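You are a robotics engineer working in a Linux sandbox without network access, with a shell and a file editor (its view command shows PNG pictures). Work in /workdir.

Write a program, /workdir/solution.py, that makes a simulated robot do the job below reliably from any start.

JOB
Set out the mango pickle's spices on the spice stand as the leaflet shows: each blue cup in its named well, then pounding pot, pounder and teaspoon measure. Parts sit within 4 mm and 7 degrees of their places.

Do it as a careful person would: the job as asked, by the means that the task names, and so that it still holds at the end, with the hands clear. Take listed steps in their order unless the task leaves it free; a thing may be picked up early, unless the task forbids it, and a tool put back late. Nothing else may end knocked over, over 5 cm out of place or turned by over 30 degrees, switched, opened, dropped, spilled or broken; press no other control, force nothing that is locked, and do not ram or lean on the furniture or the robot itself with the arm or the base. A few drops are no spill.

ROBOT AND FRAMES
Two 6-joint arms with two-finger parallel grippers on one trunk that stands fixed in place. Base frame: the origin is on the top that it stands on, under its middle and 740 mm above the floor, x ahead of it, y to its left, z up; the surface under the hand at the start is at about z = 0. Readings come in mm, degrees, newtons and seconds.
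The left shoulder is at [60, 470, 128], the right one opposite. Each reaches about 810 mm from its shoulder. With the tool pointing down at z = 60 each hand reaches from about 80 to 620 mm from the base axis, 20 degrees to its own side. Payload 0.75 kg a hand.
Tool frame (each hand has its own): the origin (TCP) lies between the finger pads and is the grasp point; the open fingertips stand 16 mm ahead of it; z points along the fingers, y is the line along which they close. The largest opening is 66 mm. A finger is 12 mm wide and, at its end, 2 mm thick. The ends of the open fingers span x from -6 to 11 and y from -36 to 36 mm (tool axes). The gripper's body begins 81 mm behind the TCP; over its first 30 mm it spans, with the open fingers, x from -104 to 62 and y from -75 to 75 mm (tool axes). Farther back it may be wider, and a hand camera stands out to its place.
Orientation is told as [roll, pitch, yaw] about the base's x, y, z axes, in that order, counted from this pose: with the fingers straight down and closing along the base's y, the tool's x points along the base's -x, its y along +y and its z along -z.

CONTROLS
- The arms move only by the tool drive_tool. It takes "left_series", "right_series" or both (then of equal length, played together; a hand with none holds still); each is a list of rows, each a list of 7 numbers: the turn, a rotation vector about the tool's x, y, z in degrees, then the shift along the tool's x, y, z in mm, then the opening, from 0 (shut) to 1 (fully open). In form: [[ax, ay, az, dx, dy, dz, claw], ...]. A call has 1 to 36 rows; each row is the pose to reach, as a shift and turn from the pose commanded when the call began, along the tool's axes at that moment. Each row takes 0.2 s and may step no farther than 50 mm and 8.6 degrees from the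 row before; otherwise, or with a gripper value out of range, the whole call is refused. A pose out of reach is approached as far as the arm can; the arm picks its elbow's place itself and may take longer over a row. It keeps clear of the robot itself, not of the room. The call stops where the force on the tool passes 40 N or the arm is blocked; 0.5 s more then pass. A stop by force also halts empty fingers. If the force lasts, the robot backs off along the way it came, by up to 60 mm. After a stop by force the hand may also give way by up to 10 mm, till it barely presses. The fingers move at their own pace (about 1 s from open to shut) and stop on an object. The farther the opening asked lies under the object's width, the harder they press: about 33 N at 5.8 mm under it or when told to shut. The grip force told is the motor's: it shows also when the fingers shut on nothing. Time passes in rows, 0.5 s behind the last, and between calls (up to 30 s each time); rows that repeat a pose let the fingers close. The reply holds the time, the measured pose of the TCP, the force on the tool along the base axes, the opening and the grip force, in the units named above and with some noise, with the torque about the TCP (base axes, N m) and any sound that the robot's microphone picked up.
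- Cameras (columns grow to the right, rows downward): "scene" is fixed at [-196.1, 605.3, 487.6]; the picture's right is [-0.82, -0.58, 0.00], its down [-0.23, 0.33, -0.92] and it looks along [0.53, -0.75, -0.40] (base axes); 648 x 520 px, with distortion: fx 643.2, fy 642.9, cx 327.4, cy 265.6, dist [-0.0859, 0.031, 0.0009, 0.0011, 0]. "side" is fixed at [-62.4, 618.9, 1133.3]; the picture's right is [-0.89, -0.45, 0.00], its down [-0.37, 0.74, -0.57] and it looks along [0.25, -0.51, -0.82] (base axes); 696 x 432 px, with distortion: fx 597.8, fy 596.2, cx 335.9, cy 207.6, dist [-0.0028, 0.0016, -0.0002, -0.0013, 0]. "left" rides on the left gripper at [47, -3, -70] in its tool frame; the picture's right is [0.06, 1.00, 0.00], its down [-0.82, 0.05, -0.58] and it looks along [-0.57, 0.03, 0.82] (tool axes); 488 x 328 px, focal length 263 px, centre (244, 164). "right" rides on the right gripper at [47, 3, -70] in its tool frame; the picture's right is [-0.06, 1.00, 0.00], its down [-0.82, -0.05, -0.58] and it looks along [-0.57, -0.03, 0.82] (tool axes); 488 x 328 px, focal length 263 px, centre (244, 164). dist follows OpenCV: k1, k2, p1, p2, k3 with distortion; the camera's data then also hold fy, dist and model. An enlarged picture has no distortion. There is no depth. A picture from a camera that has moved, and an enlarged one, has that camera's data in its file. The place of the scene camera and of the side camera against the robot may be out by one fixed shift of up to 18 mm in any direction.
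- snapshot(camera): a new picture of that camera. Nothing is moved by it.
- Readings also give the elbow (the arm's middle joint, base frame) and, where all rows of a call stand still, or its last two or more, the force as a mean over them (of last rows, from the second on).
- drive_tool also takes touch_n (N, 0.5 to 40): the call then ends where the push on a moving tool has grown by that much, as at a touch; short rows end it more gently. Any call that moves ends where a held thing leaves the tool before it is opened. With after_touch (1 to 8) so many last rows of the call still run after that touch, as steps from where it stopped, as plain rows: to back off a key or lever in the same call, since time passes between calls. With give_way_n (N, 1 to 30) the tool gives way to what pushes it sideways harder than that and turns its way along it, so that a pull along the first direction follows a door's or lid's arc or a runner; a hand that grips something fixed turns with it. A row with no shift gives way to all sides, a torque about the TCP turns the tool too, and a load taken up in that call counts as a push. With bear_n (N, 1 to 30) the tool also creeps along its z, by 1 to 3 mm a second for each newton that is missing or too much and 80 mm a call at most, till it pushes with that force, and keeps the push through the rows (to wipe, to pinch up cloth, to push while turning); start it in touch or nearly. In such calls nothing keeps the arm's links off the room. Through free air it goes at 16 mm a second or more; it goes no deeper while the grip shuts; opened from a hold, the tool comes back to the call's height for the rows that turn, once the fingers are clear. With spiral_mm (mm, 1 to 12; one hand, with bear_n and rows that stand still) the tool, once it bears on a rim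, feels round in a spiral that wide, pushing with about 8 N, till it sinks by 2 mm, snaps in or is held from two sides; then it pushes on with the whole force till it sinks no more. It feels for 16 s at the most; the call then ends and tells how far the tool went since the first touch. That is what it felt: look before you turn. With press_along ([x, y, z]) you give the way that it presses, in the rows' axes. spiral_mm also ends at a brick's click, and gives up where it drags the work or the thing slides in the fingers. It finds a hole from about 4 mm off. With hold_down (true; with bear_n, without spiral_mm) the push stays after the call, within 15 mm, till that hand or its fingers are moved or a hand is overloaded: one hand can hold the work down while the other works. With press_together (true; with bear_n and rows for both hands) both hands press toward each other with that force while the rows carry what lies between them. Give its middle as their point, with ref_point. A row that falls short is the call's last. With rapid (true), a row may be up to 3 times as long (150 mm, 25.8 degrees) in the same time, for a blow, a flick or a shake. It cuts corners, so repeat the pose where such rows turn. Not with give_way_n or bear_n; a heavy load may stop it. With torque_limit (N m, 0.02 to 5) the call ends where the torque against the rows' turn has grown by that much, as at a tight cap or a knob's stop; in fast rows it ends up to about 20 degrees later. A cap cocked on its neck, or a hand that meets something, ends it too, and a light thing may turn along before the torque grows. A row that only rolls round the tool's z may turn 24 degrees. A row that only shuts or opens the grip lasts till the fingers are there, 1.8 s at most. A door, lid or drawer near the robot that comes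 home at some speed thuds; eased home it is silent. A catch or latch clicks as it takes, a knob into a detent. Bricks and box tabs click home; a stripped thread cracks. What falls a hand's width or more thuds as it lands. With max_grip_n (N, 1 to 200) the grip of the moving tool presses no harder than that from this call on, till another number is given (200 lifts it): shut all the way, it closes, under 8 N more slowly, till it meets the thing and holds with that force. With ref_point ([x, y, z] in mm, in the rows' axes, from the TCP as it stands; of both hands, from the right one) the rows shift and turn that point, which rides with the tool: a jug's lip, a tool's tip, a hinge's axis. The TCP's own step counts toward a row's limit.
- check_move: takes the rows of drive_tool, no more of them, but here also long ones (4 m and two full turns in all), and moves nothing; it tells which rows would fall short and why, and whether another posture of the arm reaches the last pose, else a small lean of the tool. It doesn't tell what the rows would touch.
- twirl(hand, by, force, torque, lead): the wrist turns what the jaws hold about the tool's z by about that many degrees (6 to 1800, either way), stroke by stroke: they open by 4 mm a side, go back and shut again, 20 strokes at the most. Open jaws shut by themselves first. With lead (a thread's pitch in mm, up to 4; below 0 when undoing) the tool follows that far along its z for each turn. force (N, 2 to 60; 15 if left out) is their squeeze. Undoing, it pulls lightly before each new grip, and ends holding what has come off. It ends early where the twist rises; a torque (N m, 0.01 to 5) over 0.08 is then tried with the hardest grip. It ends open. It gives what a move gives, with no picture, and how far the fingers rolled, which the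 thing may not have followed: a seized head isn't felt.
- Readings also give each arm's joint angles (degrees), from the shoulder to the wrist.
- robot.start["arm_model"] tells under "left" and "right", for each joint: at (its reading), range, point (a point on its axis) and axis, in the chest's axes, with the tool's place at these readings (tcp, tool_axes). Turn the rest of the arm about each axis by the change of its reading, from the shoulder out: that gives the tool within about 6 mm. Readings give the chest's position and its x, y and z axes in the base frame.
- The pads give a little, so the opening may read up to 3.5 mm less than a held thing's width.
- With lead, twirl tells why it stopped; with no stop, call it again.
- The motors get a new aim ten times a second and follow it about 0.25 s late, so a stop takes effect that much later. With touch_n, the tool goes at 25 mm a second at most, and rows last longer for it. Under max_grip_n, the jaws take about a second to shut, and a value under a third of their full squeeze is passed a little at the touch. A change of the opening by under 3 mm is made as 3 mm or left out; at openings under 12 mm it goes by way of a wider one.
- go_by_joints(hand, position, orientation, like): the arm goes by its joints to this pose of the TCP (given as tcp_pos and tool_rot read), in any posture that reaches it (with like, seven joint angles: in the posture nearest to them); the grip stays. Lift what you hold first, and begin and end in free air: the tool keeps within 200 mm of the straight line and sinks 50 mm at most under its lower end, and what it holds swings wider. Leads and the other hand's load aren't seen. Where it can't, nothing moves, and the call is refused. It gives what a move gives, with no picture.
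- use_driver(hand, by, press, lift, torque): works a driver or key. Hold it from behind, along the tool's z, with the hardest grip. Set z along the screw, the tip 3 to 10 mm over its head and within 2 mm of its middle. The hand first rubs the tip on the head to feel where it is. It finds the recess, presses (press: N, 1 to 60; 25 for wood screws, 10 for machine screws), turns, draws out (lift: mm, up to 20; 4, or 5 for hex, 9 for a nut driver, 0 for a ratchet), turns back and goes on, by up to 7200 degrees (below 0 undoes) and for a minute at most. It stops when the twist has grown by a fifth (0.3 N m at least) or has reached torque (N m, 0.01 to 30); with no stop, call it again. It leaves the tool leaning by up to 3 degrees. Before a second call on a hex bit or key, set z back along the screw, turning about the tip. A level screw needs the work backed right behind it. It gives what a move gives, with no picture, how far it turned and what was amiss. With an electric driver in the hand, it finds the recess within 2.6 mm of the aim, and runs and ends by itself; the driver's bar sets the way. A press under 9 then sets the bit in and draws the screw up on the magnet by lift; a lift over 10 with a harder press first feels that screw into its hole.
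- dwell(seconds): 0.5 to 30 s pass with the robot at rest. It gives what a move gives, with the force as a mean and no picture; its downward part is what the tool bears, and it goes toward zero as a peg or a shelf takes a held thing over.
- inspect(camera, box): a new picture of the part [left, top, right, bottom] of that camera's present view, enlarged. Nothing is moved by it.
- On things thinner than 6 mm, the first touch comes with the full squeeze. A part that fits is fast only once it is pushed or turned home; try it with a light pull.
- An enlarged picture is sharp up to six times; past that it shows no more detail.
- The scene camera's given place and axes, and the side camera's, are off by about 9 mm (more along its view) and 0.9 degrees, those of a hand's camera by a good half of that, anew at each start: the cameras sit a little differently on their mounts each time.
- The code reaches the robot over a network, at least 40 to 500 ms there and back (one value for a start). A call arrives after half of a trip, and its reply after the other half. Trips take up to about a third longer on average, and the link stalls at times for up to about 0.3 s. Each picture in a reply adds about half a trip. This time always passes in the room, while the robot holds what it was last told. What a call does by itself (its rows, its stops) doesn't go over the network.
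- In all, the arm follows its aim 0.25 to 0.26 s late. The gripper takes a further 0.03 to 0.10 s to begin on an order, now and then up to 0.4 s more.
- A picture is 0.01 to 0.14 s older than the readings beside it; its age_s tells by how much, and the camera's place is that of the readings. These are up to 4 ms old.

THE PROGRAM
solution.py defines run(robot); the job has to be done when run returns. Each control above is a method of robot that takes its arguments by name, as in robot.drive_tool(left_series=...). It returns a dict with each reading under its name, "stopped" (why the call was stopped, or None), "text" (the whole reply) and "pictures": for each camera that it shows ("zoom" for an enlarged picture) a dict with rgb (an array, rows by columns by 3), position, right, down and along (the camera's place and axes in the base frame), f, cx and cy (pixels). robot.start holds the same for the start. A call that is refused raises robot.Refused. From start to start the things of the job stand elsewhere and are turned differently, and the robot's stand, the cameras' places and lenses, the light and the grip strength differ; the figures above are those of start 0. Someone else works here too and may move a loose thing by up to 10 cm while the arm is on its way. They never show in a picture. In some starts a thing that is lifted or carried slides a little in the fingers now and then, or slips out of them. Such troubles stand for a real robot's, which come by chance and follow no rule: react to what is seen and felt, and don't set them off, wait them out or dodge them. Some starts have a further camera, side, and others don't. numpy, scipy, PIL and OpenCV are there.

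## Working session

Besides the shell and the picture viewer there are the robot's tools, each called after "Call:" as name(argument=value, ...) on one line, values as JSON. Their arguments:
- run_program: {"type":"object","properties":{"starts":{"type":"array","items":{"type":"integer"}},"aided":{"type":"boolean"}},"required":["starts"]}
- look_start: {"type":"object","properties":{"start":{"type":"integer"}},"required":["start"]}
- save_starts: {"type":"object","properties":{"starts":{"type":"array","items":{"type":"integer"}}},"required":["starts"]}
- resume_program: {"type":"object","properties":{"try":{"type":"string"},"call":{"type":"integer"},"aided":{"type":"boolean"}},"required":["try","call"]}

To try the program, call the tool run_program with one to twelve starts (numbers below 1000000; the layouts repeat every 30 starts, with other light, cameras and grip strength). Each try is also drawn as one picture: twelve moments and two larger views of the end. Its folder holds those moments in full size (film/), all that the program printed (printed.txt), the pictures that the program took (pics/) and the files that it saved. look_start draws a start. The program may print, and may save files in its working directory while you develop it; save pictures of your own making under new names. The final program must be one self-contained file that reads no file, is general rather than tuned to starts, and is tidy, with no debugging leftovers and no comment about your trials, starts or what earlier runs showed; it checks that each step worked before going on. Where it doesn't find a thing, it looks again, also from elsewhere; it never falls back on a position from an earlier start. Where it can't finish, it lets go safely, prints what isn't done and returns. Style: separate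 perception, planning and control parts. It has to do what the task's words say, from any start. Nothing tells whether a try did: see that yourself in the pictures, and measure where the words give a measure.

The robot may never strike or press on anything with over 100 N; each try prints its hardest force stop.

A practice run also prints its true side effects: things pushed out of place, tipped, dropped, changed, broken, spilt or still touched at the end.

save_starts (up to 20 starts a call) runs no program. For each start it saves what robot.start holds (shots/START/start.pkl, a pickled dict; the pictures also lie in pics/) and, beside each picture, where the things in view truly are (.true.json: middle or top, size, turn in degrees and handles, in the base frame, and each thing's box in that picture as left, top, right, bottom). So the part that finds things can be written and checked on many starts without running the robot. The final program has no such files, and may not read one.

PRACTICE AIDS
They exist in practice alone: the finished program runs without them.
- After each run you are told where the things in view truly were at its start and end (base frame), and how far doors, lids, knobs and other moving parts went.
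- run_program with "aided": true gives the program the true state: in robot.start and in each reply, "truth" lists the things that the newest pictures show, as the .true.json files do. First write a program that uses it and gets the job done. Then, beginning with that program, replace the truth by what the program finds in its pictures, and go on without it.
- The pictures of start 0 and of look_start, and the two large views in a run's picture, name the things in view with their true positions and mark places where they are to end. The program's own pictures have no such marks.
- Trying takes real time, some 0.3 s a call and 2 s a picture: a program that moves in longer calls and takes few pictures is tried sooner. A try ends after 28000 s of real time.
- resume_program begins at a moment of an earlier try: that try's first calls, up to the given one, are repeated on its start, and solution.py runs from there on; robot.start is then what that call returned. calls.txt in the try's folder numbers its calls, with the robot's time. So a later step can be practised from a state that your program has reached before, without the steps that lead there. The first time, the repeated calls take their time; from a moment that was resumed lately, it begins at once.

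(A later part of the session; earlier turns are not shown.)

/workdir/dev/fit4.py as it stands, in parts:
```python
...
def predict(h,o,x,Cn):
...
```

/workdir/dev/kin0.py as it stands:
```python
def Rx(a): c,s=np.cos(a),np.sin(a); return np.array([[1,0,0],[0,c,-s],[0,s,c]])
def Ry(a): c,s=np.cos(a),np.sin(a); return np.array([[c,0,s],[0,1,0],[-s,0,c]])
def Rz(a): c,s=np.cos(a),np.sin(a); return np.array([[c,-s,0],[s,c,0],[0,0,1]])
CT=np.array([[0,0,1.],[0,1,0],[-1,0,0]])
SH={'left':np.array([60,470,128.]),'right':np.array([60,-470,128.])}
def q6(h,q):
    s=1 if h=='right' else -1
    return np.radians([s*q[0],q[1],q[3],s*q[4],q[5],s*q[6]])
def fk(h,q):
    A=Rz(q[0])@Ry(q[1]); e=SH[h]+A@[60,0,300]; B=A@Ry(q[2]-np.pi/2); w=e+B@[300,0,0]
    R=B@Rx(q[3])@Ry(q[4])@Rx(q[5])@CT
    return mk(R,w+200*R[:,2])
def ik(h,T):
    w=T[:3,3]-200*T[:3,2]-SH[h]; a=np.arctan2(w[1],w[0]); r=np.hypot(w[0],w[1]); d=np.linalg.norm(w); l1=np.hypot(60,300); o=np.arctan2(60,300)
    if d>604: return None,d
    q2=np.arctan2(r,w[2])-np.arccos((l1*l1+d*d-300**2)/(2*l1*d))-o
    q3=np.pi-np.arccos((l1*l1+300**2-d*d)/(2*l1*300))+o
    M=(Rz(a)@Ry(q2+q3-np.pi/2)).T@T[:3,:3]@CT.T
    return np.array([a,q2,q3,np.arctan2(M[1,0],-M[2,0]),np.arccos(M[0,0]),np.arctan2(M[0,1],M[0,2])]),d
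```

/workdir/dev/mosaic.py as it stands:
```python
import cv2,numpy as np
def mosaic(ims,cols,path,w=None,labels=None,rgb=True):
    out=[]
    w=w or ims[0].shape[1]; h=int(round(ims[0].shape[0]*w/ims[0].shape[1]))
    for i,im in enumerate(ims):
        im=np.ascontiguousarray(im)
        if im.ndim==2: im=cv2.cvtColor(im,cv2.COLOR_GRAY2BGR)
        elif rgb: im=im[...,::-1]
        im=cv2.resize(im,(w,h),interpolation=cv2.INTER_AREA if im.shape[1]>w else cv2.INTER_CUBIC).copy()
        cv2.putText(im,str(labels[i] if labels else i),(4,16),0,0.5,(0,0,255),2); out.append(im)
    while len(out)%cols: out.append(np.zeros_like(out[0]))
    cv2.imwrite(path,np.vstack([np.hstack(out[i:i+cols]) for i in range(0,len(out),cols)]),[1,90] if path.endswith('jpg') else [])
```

View /workdir/view/a.jpg

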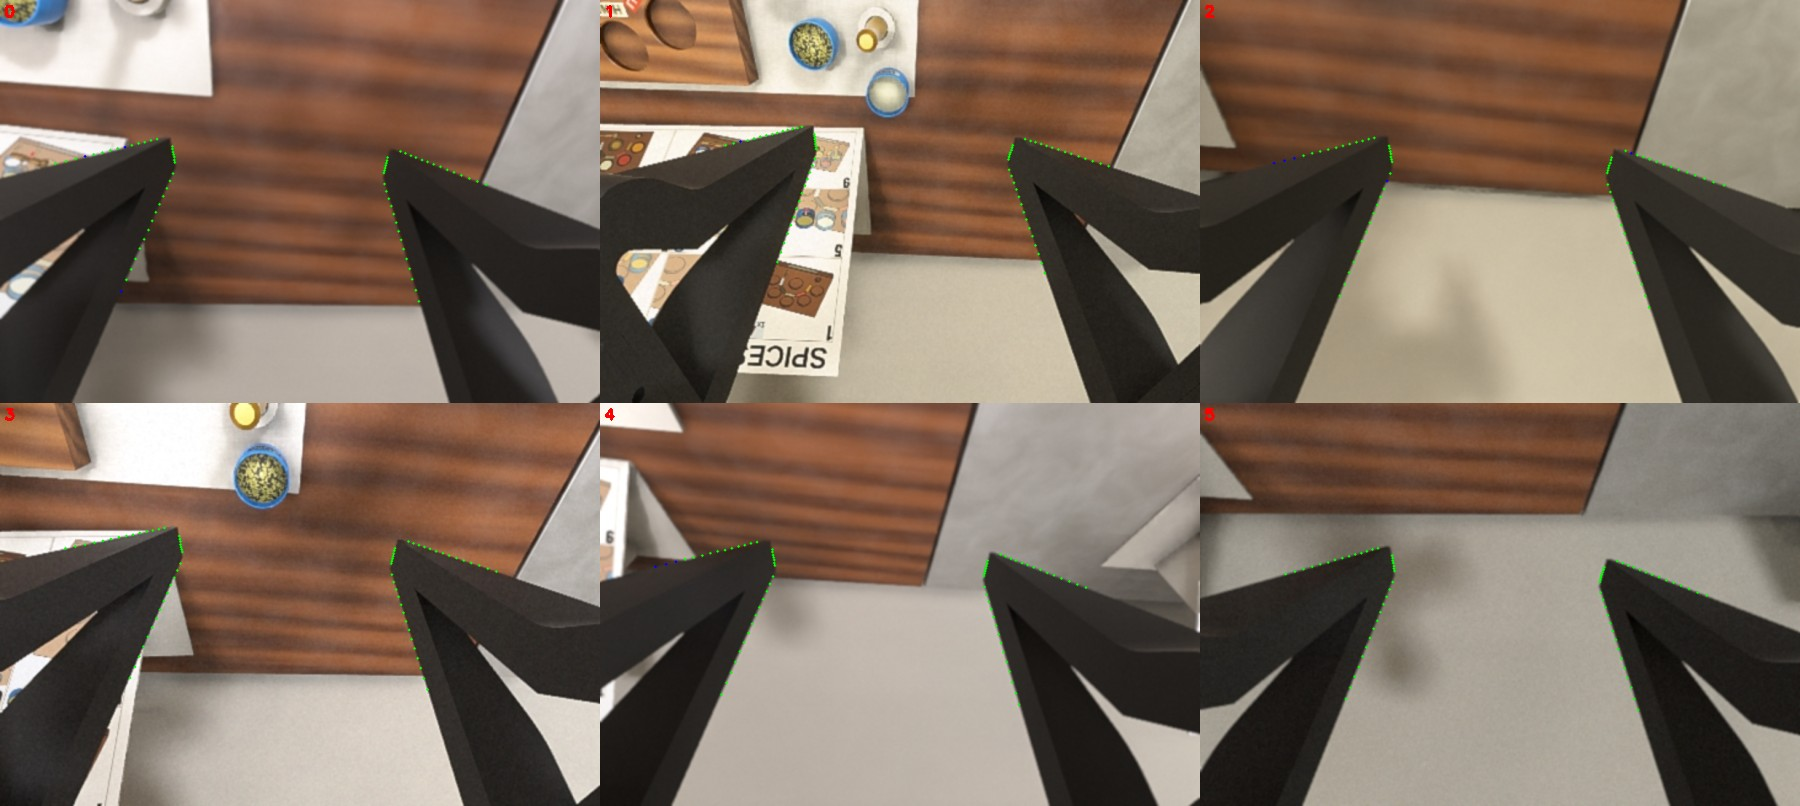

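```bash
mkdir -p /workdir/src; cd /workdir
cat > src/a_model.py <<'E'
"""Set out the mango pickle's spices on the spice stand.

The hand cameras do all the seeing. The stand serves as a calibration target, so that
parts and hands are known in the *table frame*: origin on the table under the stand's
middle, x towards the stand's back, y to the left, z up. Lengths are mm, angles radians.

The file has five parts: models, calibration, perception, planning and control; the job
that ties them together comes last.
"""
import itertools
from dataclasses import dataclass, field

import cv2
import numpy as np
from scipy.optimize import linear_sum_assignment
from scipy.spatial.transform import Rotation

# ======================================================================================
# Models: rigid motions, the robot, the stand and the parts
# ======================================================================================

DEG = np.pi / 180
DOWN = np.diag([-1.0, 1.0, -1.0])  # the tool's axes with the fingers straight down
inv = np.linalg.inv
norm = np.linalg.norm


def rigid(rotation=np.eye(3), position=(0, 0, 0)):
    """4x4 poses from rotations and positions; either may be a stack."""
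    rotation, position = np.asarray(rotation, float), np.asarray(position, float)
    pose = np.zeros(np.broadcast_shapes(rotation.shape[:-2], position.shape[:-1]) + (4, 4))
    pose[..., :3, :3], pose[..., :3, 3], pose[..., 3, 3] = rotation, position, 1
    return pose


def turn(axis, angle):
    """Rotation matrices about axis 0, 1 or 2."""
    angle = np.asarray(angle, float)
    i, j = (axis + 1) % 3, (axis + 2) % 3
    rotation = np.zeros(angle.shape + (3, 3))
    rotation[..., axis, axis] = 1
    rotation[..., i, i] = rotation[..., j, j] = np.cos(angle)
    rotation[..., j, i], rotation[..., i, j] = np.sin(angle), -np.sin(angle)
    return rotation


def from_twist(twist):
    """Poses from (rotation vector, shift)."""
    twist = np.asarray(twist, float)
    return rigid(Rotation.from_rotvec(twist[..., :3]).as_matrix(), twist[..., 3:])


def to_twist(pose):
    return np.concatenate([Rotation.from_matrix(pose[..., :3, :3]).as_rotvec(), pose[..., :3, 3]], -1)


def carry(pose, points):
    """Points (n, 3) as each of the poses places them."""
    return np.asarray(points, float) @ np.swapaxes(pose[..., :3, :3], -1, -2) + pose[..., None, :3, 3]


def shifted(pose, shift):
    return rigid(position=shift) @ pose


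def wrap(angle):
    return (angle + np.pi) % (2 * np.pi) - np.pi


def upright(position, yaw=0.0):
    return rigid(turn(2, yaw), position)


def yaw_of(pose):
    return np.arctan2(pose[..., 1, 0], pose[..., 0, 0])


def lean_of(pose):
    """The angle between a part's axis and the vertical."""
    return np.arccos(np.clip(pose[..., 2, 2], -1, 1))


def tool_pose(position, yaw, pitch=0.0, roll=0.0):
    return rigid(turn(2, yaw) @ turn(1, pitch) @ turn(0, roll) @ DOWN, position)


def tool_angles(pose):
    """Yaw, pitch and roll of a tool pose."""
    return Rotation.from_matrix(pose[..., :3, :3] @ DOWN).as_euler("ZYX")


def ring(centre, radius, count):
    """Points and anticlockwise tangents of a level circle."""
    angle = np.arange(count) * 2 * np.pi / count
    cos, sin, zero = np.cos(angle), np.sin(angle), np.zeros(count)
    return np.asarray(centre) + radius * np.c_[cos, sin, zero], np.c_[-sin, cos, zero]


def line(start, end, count):
    """Points and tangents of a segment, without its ends."""
    start, end = np.asarray(start, float), np.asarray(end, float)
    share = np.arange(1, count + 1)[:, None] / (count + 1)
    return start + share * (end - start), np.tile((end - start) / norm(end - start), (count, 1))


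def join(pieces):
    """Concatenate tuples of arrays column by column."""
    return tuple(np.concatenate(column) for column in zip(*pieces))


def lattice(*axes):
    return np.array(list(itertools.product(*axes)), float)


# ---- The arms ------------------------------------------------------------------------

HANDS = ("left", "right")
SIDE = {"left": 1, "right": -1}
SHOULDER = {hand: np.array([60.0, 470.0 * side, 128.0]) for hand, side in SIDE.items()}
UPPER_ARM, FOREARM, HAND_LENGTH = np.array([60.0, 0.0, 300.0]), 300.0, 200.0
WRIST_TO_TOOL = np.array([[0.0, 0.0, 1.0], [0.0, 1.0, 0.0], [-1.0, 0.0, 0.0]])
FULL_OPENING = 66.0
FINGERTIP = np.array([3.0, 0.0, 16.0])  # midway between the fingers' ends, tool frame


def forward_kinematics(hand, joints):
    """The tool's pose in the base frame for six joint angles, counted as on the right arm."""
    q = np.moveaxis(np.asarray(joints), -1, 0)
    upper = turn(2, q[0]) @ turn(1, q[1])
    fore = upper @ turn(1, q[2] - np.pi / 2)
    axes = fore @ turn(0, q[3]) @ turn(1, q[4]) @ turn(0, q[5]) @ WRIST_TO_TOOL
    wrist = SHOULDER[hand] + upper @ UPPER_ARM + FOREARM * fore[..., 0]
    return rigid(axes, wrist + HAND_LENGTH * axes[..., 2])


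def wrist_from_shoulder(hand, pose):
    return pose[..., :3, 3] - HAND_LENGTH * pose[..., :3, 2] - SHOULDER[hand]


def inverse_kinematics(hand, pose):
    """The elbow-up joint angles for tool poses in the base frame."""
    wrist = wrist_from_shoulder(hand, pose)
    upper, crook = norm(UPPER_ARM), np.arctan2(UPPER_ARM[0], UPPER_ARM[2])
    span = np.clip(norm(wrist, axis=-1), 20, upper + FOREARM - 0.01)
    waist = np.arctan2(wrist[..., 1], wrist[..., 0])
    shoulder = (np.arctan2(norm(wrist[..., :2], axis=-1), wrist[..., 2]) - crook
                - np.arccos((upper ** 2 + span ** 2 - FOREARM ** 2) / (2 * upper * span)))
    elbow = np.pi + crook - np.arccos((upper ** 2 + FOREARM ** 2 - span ** 2) / (2 * upper * FOREARM))
    fore = turn(2, waist) @ turn(1, shoulder + elbow - np.pi / 2)
    rest = np.swapaxes(fore, -1, -2) @ pose[..., :3, :3] @ WRIST_TO_TOOL.T
    return np.stack([waist, shoulder, elbow, np.arctan2(rest[..., 1, 0], -rest[..., 2, 0]),
                     np.arccos(np.clip(rest[..., 0, 0], -1, 1)),
                     np.arctan2(rest[..., 0, 1], rest[..., 0, 2])], -1)


def gravity_load(joints):
    """The weight's torque on each joint, in rough proportion."""
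    q = np.moveaxis(np.asarray(joints), -1, 0)
    dip = q[1] + q[2] - np.pi / 2
    wrist = 0.25 * (np.cos(dip) * np.cos(q[4]) - np.sin(dip) * np.sin(q[4]) * np.cos(q[3]))
    elbow = 0.6 * np.cos(dip) + wrist
    return np.stack([0 * dip, np.sin(q[1] + 0.2) + elbow, elbow, 0 * dip, wrist, 0 * dip], -1)


# A finger's cross-sections: z, its span in x, its span in y beyond half the opening.
FINGER_SECTIONS = np.array([[16, -2, 8.2, 0, 2.3], [-14, -12.7, 14.3, 3, 14.8], [-33, -20, 19, 5, 23],
                            [-42, -28, 27, 6, 26], [-52, -28, 27, 6, 26], [-70, -20, 20, 6, 26]])


def finger_corners(opening, side, depths):
    """Corners of one finger's cross-sections at these tool z."""
    table = FINGER_SECTIONS[::-1]
    back, front, inner, outer = (np.interp(depths, table[:, 0], table[:, k]) for k in range(1, 5))
    return np.concatenate([np.c_[x, side * (opening / 2 + y), depths]
                           for x in (back, (back + front) / 2, front) for y in (inner, outer)])


# ---- The stand -----------------------------------------------------------------------

SPICES = ("turmeric", "chilli", "hing", "mustard", "salt")
ORDER = SPICES + ("pot", "pounder", "spoon")  # the leaflet's steps
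BOARD_TOP, STAND_TOP = 8.0, 38.0
BOARD_HALF, STAND_HALF = np.array([120.0, 330.0]), np.array([102.0, 134.0])
WELL_FLOOR, HOLE_FLOOR, PEG_TOP = 28.0, 14.0, 50.0
POT_WELL, POUNDER_HOLE = np.array([-32.0, 0.0]), np.array([-78.0, 78.0])
SPOKE = {name: (2 - k) * 42 * DEG for k, name in enumerate(SPICES)}
WELLS = {name: POT_WELL + 96 * np.array([np.cos(a), np.sin(a)]) for name, a in SPOKE.items()}
PEGS = lattice((-87.5, -68.5), (-117, -57))
PEG_HALF = np.array([2.5, 5.0])
WOOD, WHITE = np.array([160.0, 100.0, 60.0]), np.array([215.0, 215.0, 212.0])
LABEL_COLOUR = dict(zip(SPICES, np.array([[235.0, 195, 70], [205, 80, 60], [225, 222, 180],
                                          [70, 65, 45], [235, 235, 235]])))

# Where each part's foot belongs. A cup's label lies on its -x side, the spoon's bowl on its +x side.
PLACES = {name: upright([*WELLS[name], WELL_FLOOR]) for name in SPICES}
PLACES["pot"] = upright([*POT_WELL, WELL_FLOOR])
PLACES["pounder"] = upright([*POUNDER_HOLE, HOLE_FLOOR])
PLACES["spoon"] = upright([-78.0, -66.5, STAND_TOP], 90 * DEG)


def rectangle(half, z):
    """Corners of a level rectangle about the origin, anticlockwise."""
    return np.c_[np.array([[-1, -1], [1, -1], [1, 1], [-1, 1]]) * half, np.full(4, z)]


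def label_corners(name):
    spoke = upright([*POT_WELL, 0], SPOKE[name])
    return carry(spoke, rectangle((6.55, 20.1), STAND_TOP) + [59.3, 0, 0])


# ---- The parts -----------------------------------------------------------------------

class Turned:
    """A solid of revolution standing on the origin, given by (radius, height) pairs."""

    def __init__(self, profile, bore=None):
        self.radii, self.heights = np.array(profile, float).T
        self.radius, self.height, self.bore = self.radii.max(), self.heights[-1], bore
        self.spine = np.array([[0, 0, 0], [0, 0, self.height]])
        self.skin = np.concatenate([ring((0, 0, z), r, 16)[0] for r, z in profile])

    def distance(self, points):
        """Roughly how far points lie outside the solid; negative inside."""
        z = points[..., 2]
        radial = norm(points[..., :2], axis=-1) - np.interp(z, self.heights, self.radii)
        return corner_distance(radial, np.maximum(-z, z - self.height))

    def creases(self, eye):
        """Points and tangents that may lie on the outline as seen from the eye."""
        pieces = [ring((0, 0, z), r, int(2.4 * r) + 12) for r, z in zip(self.radii, self.heights)]
        bearing, reach = np.arctan2(eye[1], eye[0]), max(norm(eye[:2]), 1e-6)
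        for r0, r1, z0, z1 in zip(self.radii, self.radii[1:], self.heights, self.heights[1:]):
            cosine = (r0 - (z0 - eye[2]) * (r1 - r0) / (z1 - z0)) / reach
            if abs(cosine) < 1 and z1 - z0 > 4:
                for angle in bearing + np.arccos(cosine) * np.array([-1, 1]):
                    cos, sin = np.cos(angle), np.sin(angle)
                    pieces.append(line((r0 * cos, r0 * sin, z0), (r1 * cos, r1 * sin, z1), int((z1 - z0) / 2.5)))
        return join(pieces)

    def mouth(self):
        """The inner edge of the rim."""
        return ring((0, 0, self.height), self.bore, 60) if self.bore else None

    def hulls(self):
        """Convex pieces that together cover the solid."""
        return [self.skin[k:k + 32] for k in range(0, len(self.skin) - 16, 16)]


class Spoon:
    """The teaspoon measure, lying along x about its middle with the bowl at +x."""
    BOWL = Turned([(14.2, 0), (15, 1), (15, 16)], bore=12)
    BOWL_AT = np.array([44.5, 0.0, 0.0])
    HANDLE_AT, HANDLE_HALF = np.array([-14.25, 0.0, 7.0]), np.array([45.25, 6.0, 7.0])
    radius, height = 60.0, 16.0
    spine = np.array([[-54.0, 0, 7], [44.5, 0, 8]])

    def __init__(self):
        self.handle = self.HANDLE_AT + lattice(*[(-1, 1)] * 3) * self.HANDLE_HALF
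        self.skin = np.vstack([self.BOWL.skin + self.BOWL_AT,
                               self.HANDLE_AT + lattice(np.linspace(-1, 1, 8), (-1, 1), (-1, 1)) * self.HANDLE_HALF])

    def distance(self, points):
        return np.minimum(self.BOWL.distance(points - self.BOWL_AT),
                          box_distance(points - self.HANDLE_AT, self.HANDLE_HALF))

    def creases(self, eye):
        points, tangents = self.BOWL.creases(eye - self.BOWL_AT)
        sides = [line(a, b, 24 if a[0] != b[0] else 6) for a, b in itertools.combinations(self.handle, 2)
                 if np.count_nonzero(a != b) == 1]
        return join([(points + self.BOWL_AT, tangents)] + sides)

    def mouth(self):
        return ring(self.BOWL_AT + [0, 0, self.height], self.BOWL.bore, 30)

    def hulls(self):
        return [self.BOWL.skin + self.BOWL_AT, self.handle]


def corner_distance(first, second):
    """Distance to the meet of two half spaces at right angles, from the distance to each."""
    return np.hypot(np.maximum(first, 0), np.maximum(second, 0)) + np.minimum(np.maximum(first, second), 0)


def box_distance(points, half):
    beyond = np.abs(points) - half
    return norm(np.maximum(beyond, 0), axis=-1) + np.minimum(beyond.max(-1), 0)


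CUP = Turned([(23.5, 0), (25, 1.5), (25, 36)], bore=23.5)
POT = Turned([(26, 0), (27, 1), (27, 5), (25.5, 8), (25.5, 42), (28, 49), (27.5, 50)], bore=24)
POUNDER = Turned([(6, 0), (10, 3), (11, 8), (11, 20), (7, 37), (7, 86), (10, 92), (10, 101), (6, 106)])
HOLDER = Turned([(21, 0), (21, 20)])  # the pounder's socket on the work board
SPOON = Spoon()
SHAPES = {**dict.fromkeys(SPICES, CUP), "pot": POT, "pounder": POUNDER, "spoon": SPOON}
E
cat > src/b_calib.py <<'E'


# ======================================================================================
# Calibration: where the hands and their cameras truly are
# ======================================================================================

class Calibration:
    """A Kalman filter over the stand's place and the errors in both arms' readings."""
    ARM_SPREAD = {"joints": np.array([1.0, 0.7, 0.7, 3.0, 3.0, 3.0]) * DEG,
                  "flex": np.array([0.01, 0.5, 0.7, 0.01, 1.5, 0.01]) * DEG,
                  "base": np.array([5.0, 5.0, 4.0]),
                  "mount": np.r_[[0.5 * DEG] * 3, 5.0, 4.0, 6.0],
                  "local": np.r_[[0.15 * DEG] * 3, 0.7, 0.7, 0.9]}
    LOCAL_RANGE = 15 * DEG  # joint travel over which the local error is renewed

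    def __init__(self, mounts):
        self.nominal_mount = mounts
        self.slots, spread = {"stand": slice(0, 3)}, [300.0, 300.0, 30 * DEG]
        for hand, (key, values) in itertools.product(HANDS, self.ARM_SPREAD.items()):
            self.slots[hand, key] = slice(len(spread), len(spread) + len(values))
            spread += list(values)
        self.spread = np.array(spread)
        self.state, self.covariance = np.zeros(len(spread)), np.diag(self.spread ** 2)
        self.posture = {}

    def stand(self, state=None):
        """The table frame in the base frame."""
        x, y, yaw = (self.state if state is None else state)[self.slots["stand"]]
        return upright((x, y, 0), yaw)

    def seed_stand(self, pose):
        self.state[self.slots["stand"]] = *pose[:2, 3], yaw_of(pose)

    def mount(self, hand, state=None):
        """The camera in the tool frame."""
        state = self.state if state is None else state
        return self.nominal_mount[hand] @ from_twist(state[self.slots[hand, "mount"]])

    def tool(self, hand, reading, state=None):
        """The tool's true pose in the table frame for a pose as the robot reads it."""
        state = self.state if state is None else state
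        offsets, flex, base, local = (state[self.slots[hand, key]] for key in ("joints", "flex", "base", "local"))
        joints = inverse_kinematics(hand, reading)
        pose = forward_kinematics(hand, joints + offsets + flex * gravity_load(joints))
        pose = rigid(from_twist(local)[:3, :3] @ pose[..., :3, :3], pose[..., :3, 3] + base + local[3:])
        return inv(self.stand(state)) @ pose

    def camera(self, hand, reading, state=None):
        return self.tool(hand, reading, state) @ self.mount(hand, state)

    def reading_for(self, hand, pose):
        """What the robot has to read for the tool to be truly at this pose."""
        reading = self.stand() @ pose
        for _ in range(4):
            reading = reading @ inv(self.tool(hand, reading)) @ pose
        return reading

    def note_posture(self, hand, reading):
        """Let the local error fade as the arm leaves the posture where it was measured."""
        joints = inverse_kinematics(hand, reading)
        travel = norm((joints - self.posture.get(hand, joints)) * [1, 1, 1, 0.5, 0.5, 0.3])
        self.posture[hand] = joints
        keep = np.ones(len(self.state))
        keep[self.slots[hand, "local"]] = np.exp(-travel / self.LOCAL_RANGE)
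        self.state *= keep
        self.covariance = self.covariance * np.outer(keep, keep) + np.diag((1 - keep ** 2) * self.spread ** 2)

    def _linearise(self, predict, state):
        pose, steps = predict(state), 1e-4 * self.spread
        moved = np.array([predict(state + step) for step in np.diag(steps)])
        return pose, to_twist(inv(pose) @ moved).T / steps

    def expect(self, predict):
        """The pose that predict(state) gives at present, and its information matrix."""
        pose, jacobian = self._linearise(predict, self.state)
        return pose, inv(jacobian @ self.covariance @ jacobian.T + np.eye(6) * 1e-9)

    def update(self, predict, fit):
        """Take in a fit of the pose that predict(state) models."""
        state = self.state
        for _ in range(3):
            pose, jacobian = self._linearise(predict, state)
            prior = jacobian @ self.covariance @ jacobian.T
            gain = self.covariance @ jacobian.T @ inv(np.eye(6) + fit.information @ prior)
            miss = to_twist(inv(fit.pose) @ pose) + jacobian @ (self.state - state)
            state = self.state - gain @ (fit.information @ miss + fit.gradient)
        self.state = state
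        self.covariance = self.covariance - gain @ fit.information @ jacobian @ self.covariance
        self.covariance = (self.covariance + self.covariance.T) / 2
E
```

```text
(no output)
```

```bash
cd /workdir; ls -la . src dev runs; cat src/a_model.py
```

```text
.:
total 52
drwxr-xr-x  9 agent agent 4096 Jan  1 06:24 .
drwxr-xr-x 22 root  root  4096 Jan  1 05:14 ..
drwxr-xr-x  2 agent agent 4096 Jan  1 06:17 dev
drwxr-xr-x  2 agent agent 4096 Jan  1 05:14 pics
drwxr-xr-x  9 agent agent 4096 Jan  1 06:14 runs
drwxr-xr-x 32 agent agent 4096 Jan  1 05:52 shots
-rw-r--r--  1 agent agent 5045 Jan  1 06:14 solution.py
drwxr-xr-x  2 agent agent 4096 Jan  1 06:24 src
drwxr-xr-x  3 agent agent 4096 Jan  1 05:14 start0
-rw-r--r--  1 agent agent  727 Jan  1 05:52 summary.py
drwxr-xr-x  2 agent agent 4096 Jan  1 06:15 view

dev:
total 15592
drwxr-xr-x 2 agent agent     4096 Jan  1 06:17 .
drwxr-xr-x 9 agent agent     4096 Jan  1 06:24 ..
-rw-r--r-- 1 agent agent     2206 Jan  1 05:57 base0.py
-rw-r--r-- 1 agent agent      810 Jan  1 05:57 e1.py
-rw-r--r-- 1 agent agent     2025 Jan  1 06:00 e2.py
-rw-r--r-- 1 agent agent     1759 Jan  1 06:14 e3.py
-rw-r--r-- 1 agent agent     3565 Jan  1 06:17 fing.py
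-rw-r--r-- 1 agent agent      372 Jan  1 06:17 finger.pkl
-rw-r--r-- 1 agent agent     7425 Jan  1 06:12 fit0.py
-rw-r--r-- 1 agent agent     1568 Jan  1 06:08 fit1.py
-rw-r--r-- 1 agent agent     1384 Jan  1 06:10 fit2.py
-rw-r--r-- 1 agent agent      848 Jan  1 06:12 fit3.py
-rw-r--r-- 1 agent agent     2397 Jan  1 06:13 fit4.py
-rw-r--r-- 1 agent agent      682 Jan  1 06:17 fr1.py
-rw-r--r-- 1 agent agent      415 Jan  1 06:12 g.pkl
-rw-r--r-- 1 agent agent     1080 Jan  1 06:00 kin0.py
-rw-r--r-- 1 agent agent     1393 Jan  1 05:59 m1.py
-rw-r--r-- 1 agent agent      722 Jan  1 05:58 mosaic.py
-rw-r--r-- 1 agent agent   634001 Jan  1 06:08 poses.pkl
-rw-r--r-- 1 agent agent 14552074 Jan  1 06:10 poses1.pkl
-rw-r--r-- 1 agent agent   691978 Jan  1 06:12 poses2.pkl
-rw-r--r-- 1 agent agent     1423 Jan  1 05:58 rect.py
-rw-r--r-- 1 agent agent     1136 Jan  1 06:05 top.py

runs:
total 36
drwxr-xr-x 9 agent agent 4096 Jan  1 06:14 .
drwxr-xr-x 9 agent agent 4096 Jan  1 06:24 ..
drwxr-xr-x 4 agent agent 4096 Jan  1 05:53 003_start3
drwxr-xr-x 4 agent agent 4096 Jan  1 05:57 004_start0
drwxr-xr-x 4 agent agent 4096 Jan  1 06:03 005_start0
drwxr-xr-x 4 agent agent 4096 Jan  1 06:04 005_start2
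drwxr-xr-x 4 agent agent 4096 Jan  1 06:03 005_start4
drwxr-xr-x 4 agent agent 4096 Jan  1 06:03 005_start8
drwxr-xr-x 4 agent agent 4096 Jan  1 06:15 006_start23

src:
total 32
drwxr-xr-x 2 agent agent  4096 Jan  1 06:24 .
drwxr-xr-x 9 agent agent  4096 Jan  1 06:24 ..
-rw-r--r-- 1 agent agent 12755 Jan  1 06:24 a_model.py
-rw-r--r-- 1 agent agent  4596 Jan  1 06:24 b_calib.py
"""Set out the mango pickle's spices on the spice stand.

The hand cameras do all the seeing. The stand serves as a calibration target, so that
parts and hands are known in the *table frame*: origin on the table under the stand's
middle, x towards the stand's back, y to the left, z up. Lengths are mm, angles radians.

The file has five parts: models, calibration, perception, planning and control; the job
that ties them together comes last.
"""
import itertools
from dataclasses import dataclass, field

import cv2
import numpy as np
from scipy.optimize import linear_sum_assignment
from scipy.spatial.transform import Rotation

# ======================================================================================
# Models: rigid motions, the robot, the stand and the parts
# ======================================================================================

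DEG = np.pi / 180
DOWN = np.diag([-1.0, 1.0, -1.0])  # the tool's axes with the fingers straight down
inv = np.linalg.inv
norm = np.linalg.norm


def rigid(rotation=np.eye(3), position=(0, 0, 0)):
    """4x4 poses from rotations and positions; either may be a stack."""
    rotation, position = np.asarray(rotation, float), np.asarray(position, float)
    pose = np.zeros(np.broadcast_shapes(rotation.shape[:-2], position.shape[:-1]) + (4, 4))
    pose[..., :3, :3], pose[..., :3, 3], pose[..., 3, 3] = rotation, position, 1
    return pose


def turn(axis, angle):
    """Rotation matrices about axis 0, 1 or 2."""
    angle = np.asarray(angle, float)
    i, j = (axis + 1) % 3, (axis + 2) % 3
    rotation = np.zeros(angle.shape + (3, 3))
    rotation[..., axis, axis] = 1
    rotation[..., i, i] = rotation[..., j, j] = np.cos(angle)
    rotation[..., j, i], rotation[..., i, j] = np.sin(angle), -np.sin(angle)
    return rotation


def from_twist(twist):
    """Poses from (rotation vector, shift)."""
    twist = np.asarray(twist, float)
    return rigid(Rotation.from_rotvec(twist[..., :3]).as_matrix(), twist[..., 3:])


def to_twist(pose):
    return np.concatenate([Rotation.from_matrix(pose[..., :3, :3]).as_rotvec(), pose[..., :3, 3]], -1)


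def carry(pose, points):
    """Points (n, 3) as each of the poses places them."""
    return np.asarray(points, float) @ np.swapaxes(pose[..., :3, :3], -1, -2) + pose[..., None, :3, 3]


def shifted(pose, shift):
    return rigid(position=shift) @ pose


def wrap(angle):
    return (angle + np.pi) % (2 * np.pi) - np.pi


def upright(position, yaw=0.0):
    return rigid(turn(2, yaw), position)


def yaw_of(pose):
    return np.arctan2(pose[..., 1, 0], pose[..., 0, 0])


def lean_of(pose):
    """The angle between a part's axis and the vertical."""
    return np.arccos(np.clip(pose[..., 2, 2], -1, 1))


def tool_pose(position, yaw, pitch=0.0, roll=0.0):
    return rigid(turn(2, yaw) @ turn(1, pitch) @ turn(0, roll) @ DOWN, position)


def tool_angles(pose):
    """Yaw, pitch and roll of a tool pose."""
    return Rotation.from_matrix(pose[..., :3, :3] @ DOWN).as_euler("ZYX")


def ring(centre, radius, count):
    """Points and anticlockwise tangents of a level circle."""
    angle = np.arange(count) * 2 * np.pi / count
    cos, sin, zero = np.cos(angle), np.sin(angle), np.zeros(count)
    return np.asarray(centre) + radius * np.c_[cos, sin, zero], np.c_[-sin, cos, zero]


def line(start, end, count):
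    """Points and tangents of a segment, without its ends."""
    start, end = np.asarray(start, float), np.asarray(end, float)
    share = np.arange(1, count + 1)[:, None] / (count + 1)
    return start + share * (end - start), np.tile((end - start) / norm(end - start), (count, 1))


def join(pieces):
    """Concatenate tuples of arrays column by column."""
    return tuple(np.concatenate(column) for column in zip(*pieces))


def lattice(*axes):
    return np.array(list(itertools.product(*axes)), float)


# ---- The arms ------------------------------------------------------------------------

HANDS = ("left", "right")
SIDE = {"left": 1, "right": -1}
SHOULDER = {hand: np.array([60.0, 470.0 * side, 128.0]) for hand, side in SIDE.items()}
UPPER_ARM, FOREARM, HAND_LENGTH = np.array([60.0, 0.0, 300.0]), 300.0, 200.0
WRIST_TO_TOOL = np.array([[0.0, 0.0, 1.0], [0.0, 1.0, 0.0], [-1.0, 0.0, 0.0]])
FULL_OPENING = 66.0
FINGERTIP = np.array([3.0, 0.0, 16.0])  # midway between the fingers' ends, tool frame


def forward_kinematics(hand, joints):
    """The tool's pose in the base frame for six joint angles, counted as on the right arm."""
    q = np.moveaxis(np.asarray(joints), -1, 0)
    upper = turn(2, q[0]) @ turn(1, q[1])
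    fore = upper @ turn(1, q[2] - np.pi / 2)
    axes = fore @ turn(0, q[3]) @ turn(1, q[4]) @ turn(0, q[5]) @ WRIST_TO_TOOL
    wrist = SHOULDER[hand] + upper @ UPPER_ARM + FOREARM * fore[..., 0]
    return rigid(axes, wrist + HAND_LENGTH * axes[..., 2])


def wrist_from_shoulder(hand, pose):
    return pose[..., :3, 3] - HAND_LENGTH * pose[..., :3, 2] - SHOULDER[hand]


def inverse_kinematics(hand, pose):
    """The elbow-up joint angles for tool poses in the base frame."""
    wrist = wrist_from_shoulder(hand, pose)
    upper, crook = norm(UPPER_ARM), np.arctan2(UPPER_ARM[0], UPPER_ARM[2])
    span = np.clip(norm(wrist, axis=-1), 20, upper + FOREARM - 0.01)
    waist = np.arctan2(wrist[..., 1], wrist[..., 0])
    shoulder = (np.arctan2(norm(wrist[..., :2], axis=-1), wrist[..., 2]) - crook
                - np.arccos((upper ** 2 + span ** 2 - FOREARM ** 2) / (2 * upper * span)))
    elbow = np.pi + crook - np.arccos((upper ** 2 + FOREARM ** 2 - span ** 2) / (2 * upper * FOREARM))
    fore = turn(2, waist) @ turn(1, shoulder + elbow - np.pi / 2)
    rest = np.swapaxes(fore, -1, -2) @ pose[..., :3, :3] @ WRIST_TO_TOOL.T
    return np.stack([waist, shoulder, elbow, np.arctan2(rest[..., 1, 0], -rest[..., 2, 0]),
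                     np.arccos(np.clip(rest[..., 0, 0], -1, 1)),
                     np.arctan2(rest[..., 0, 1], rest[..., 0, 2])], -1)


def gravity_load(joints):
    """The weight's torque on each joint, in rough proportion."""
    q = np.moveaxis(np.asarray(joints), -1, 0)
    dip = q[1] + q[2] - np.pi / 2
    wrist = 0.25 * (np.cos(dip) * np.cos(q[4]) - np.sin(dip) * np.sin(q[4]) * np.cos(q[3]))
    elbow = 0.6 * np.cos(dip) + wrist
    return np.stack([0 * dip, np.sin(q[1] + 0.2) + elbow, elbow, 0 * dip, wrist, 0 * dip], -1)


# A finger's cross-sections: z, its span in x, its span in y beyond half the opening.
FINGER_SECTIONS = np.array([[16, -2, 8.2, 0, 2.3], [-14, -12.7, 14.3, 3, 14.8], [-33, -20, 19, 5, 23],
                            [-42, -28, 27, 6, 26], [-52, -28, 27, 6, 26], [-70, -20, 20, 6, 26]])


def finger_corners(opening, side, depths):
    """Corners of one finger's cross-sections at these tool z."""
    table = FINGER_SECTIONS[::-1]
    back, front, inner, outer = (np.interp(depths, table[:, 0], table[:, k]) for k in range(1, 5))
    return np.concatenate([np.c_[x, side * (opening / 2 + y), depths]
                           for x in (back, (back + front) / 2, front) for y in (inner, outer)])


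# ---- The stand -----------------------------------------------------------------------

SPICES = ("turmeric", "chilli", "hing", "mustard", "salt")
ORDER = SPICES + ("pot", "pounder", "spoon")  # the leaflet's steps
BOARD_TOP, STAND_TOP = 8.0, 38.0
BOARD_HALF, STAND_HALF = np.array([120.0, 330.0]), np.array([102.0, 134.0])
WELL_FLOOR, HOLE_FLOOR, PEG_TOP = 28.0, 14.0, 50.0
POT_WELL, POUNDER_HOLE = np.array([-32.0, 0.0]), np.array([-78.0, 78.0])
SPOKE = {name: (2 - k) * 42 * DEG for k, name in enumerate(SPICES)}
WELLS = {name: POT_WELL + 96 * np.array([np.cos(a), np.sin(a)]) for name, a in SPOKE.items()}
PEGS = lattice((-87.5, -68.5), (-117, -57))
PEG_HALF = np.array([2.5, 5.0])
WOOD, WHITE = np.array([160.0, 100.0, 60.0]), np.array([215.0, 215.0, 212.0])
LABEL_COLOUR = dict(zip(SPICES, np.array([[235.0, 195, 70], [205, 80, 60], [225, 222, 180],
                                          [70, 65, 45], [235, 235, 235]])))

# Where each part's foot belongs. A cup's label lies on its -x side, the spoon's bowl on its +x side.
PLACES = {name: upright([*WELLS[name], WELL_FLOOR]) for name in SPICES}
PLACES["pot"] = upright([*POT_WELL, WELL_FLOOR])
PLACES["pounder"] = upright([*POUNDER_HOLE, HOLE_FLOOR])
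PLACES["spoon"] = upright([-78.0, -66.5, STAND_TOP], 90 * DEG)


def rectangle(half, z):
    """Corners of a level rectangle about the origin, anticlockwise."""
    return np.c_[np.array([[-1, -1], [1, -1], [1, 1], [-1, 1]]) * half, np.full(4, z)]


def label_corners(name):
    spoke = upright([*POT_WELL, 0], SPOKE[name])
    return carry(spoke, rectangle((6.55, 20.1), STAND_TOP) + [59.3, 0, 0])


# ---- The parts -----------------------------------------------------------------------

class Turned:
    """A solid of revolution standing on the origin, given by (radius, height) pairs."""

    def __init__(self, profile, bore=None):
        self.radii, self.heights = np.array(profile, float).T
        self.radius, self.height, self.bore = self.radii.max(), self.heights[-1], bore
        self.spine = np.array([[0, 0, 0], [0, 0, self.height]])
        self.skin = np.concatenate([ring((0, 0, z), r, 16)[0] for r, z in profile])

    def distance(self, points):
        """Roughly how far points lie outside the solid; negative inside."""
        z = points[..., 2]
        radial = norm(points[..., :2], axis=-1) - np.interp(z, self.heights, self.radii)
        return corner_distance(radial, np.maximum(-z, z - self.height))

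    def creases(self, eye):
        """Points and tangents that may lie on the outline as seen from the eye."""
        pieces = [ring((0, 0, z), r, int(2.4 * r) + 12) for r, z in zip(self.radii, self.heights)]
        bearing, reach = np.arctan2(eye[1], eye[0]), max(norm(eye[:2]), 1e-6)
        for r0, r1, z0, z1 in zip(self.radii, self.radii[1:], self.heights, self.heights[1:]):
            cosine = (r0 - (z0 - eye[2]) * (r1 - r0) / (z1 - z0)) / reach
            if abs(cosine) < 1 and z1 - z0 > 4:
                for angle in bearing + np.arccos(cosine) * np.array([-1, 1]):
                    cos, sin = np.cos(angle), np.sin(angle)
                    pieces.append(line((r0 * cos, r0 * sin, z0), (r1 * cos, r1 * sin, z1), int((z1 - z0) / 2.5)))
        return join(pieces)

    def mouth(self):
        """The inner edge of the rim."""
        return ring((0, 0, self.height), self.bore, 60) if self.bore else None

    def hulls(self):
        """Convex pieces that together cover the solid."""
        return [self.skin[k:k + 32] for k in range(0, len(self.skin) - 16, 16)]


class Spoon:
    """The teaspoon measure, lying along x about its middle with the bowl at +x."""
    BOWL = Turned([(14.2, 0), (15, 1), (15, 16)], bore=12)
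    BOWL_AT = np.array([44.5, 0.0, 0.0])
    HANDLE_AT, HANDLE_HALF = np.array([-14.25, 0.0, 7.0]), np.array([45.25, 6.0, 7.0])
    radius, height = 60.0, 16.0
    spine = np.array([[-54.0, 0, 7], [44.5, 0, 8]])

    def __init__(self):
        self.handle = self.HANDLE_AT + lattice(*[(-1, 1)] * 3) * self.HANDLE_HALF
        self.skin = np.vstack([self.BOWL.skin + self.BOWL_AT,
                               self.HANDLE_AT + lattice(np.linspace(-1, 1, 8), (-1, 1), (-1, 1)) * self.HANDLE_HALF])

    def distance(self, points):
        return np.minimum(self.BOWL.distance(points - self.BOWL_AT),
                          box_distance(points - self.HANDLE_AT, self.HANDLE_HALF))

    def creases(self, eye):
        points, tangents = self.BOWL.creases(eye - self.BOWL_AT)
        sides = [line(a, b, 24 if a[0] != b[0] else 6) for a, b in itertools.combinations(self.handle, 2)
                 if np.count_nonzero(a != b) == 1]
        return join([(points + self.BOWL_AT, tangents)] + sides)

    def mouth(self):
        return ring(self.BOWL_AT + [0, 0, self.height], self.BOWL.bore, 30)

    def hulls(self):
        return [self.BOWL.skin + self.BOWL_AT, self.handle]


def corner_distance(first, second):
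    """Distance to the meet of two half spaces at right angles, from the distance to each."""
    return np.hypot(np.maximum(first, 0), np.maximum(second, 0)) + np.minimum(np.maximum(first, second), 0)


def box_distance(points, half):
    beyond = np.abs(points) - half
    return norm(np.maximum(beyond, 0), axis=-1) + np.minimum(beyond.max(-1), 0)


CUP = Turned([(23.5, 0), (25, 1.5), (25, 36)], bore=23.5)
POT = Turned([(26, 0), (27, 1), (27, 5), (25.5, 8), (25.5, 42), (28, 49), (27.5, 50)], bore=24)
POUNDER = Turned([(6, 0), (10, 3), (11, 8), (11, 20), (7, 37), (7, 86), (10, 92), (10, 101), (6, 106)])
HOLDER = Turned([(21, 0), (21, 20)])  # the pounder's socket on the work board
SPOON = Spoon()
SHAPES = {**dict.fromkeys(SPICES, CUP), "pot": POT, "pounder": POUNDER, "spoon": SPOON}
```

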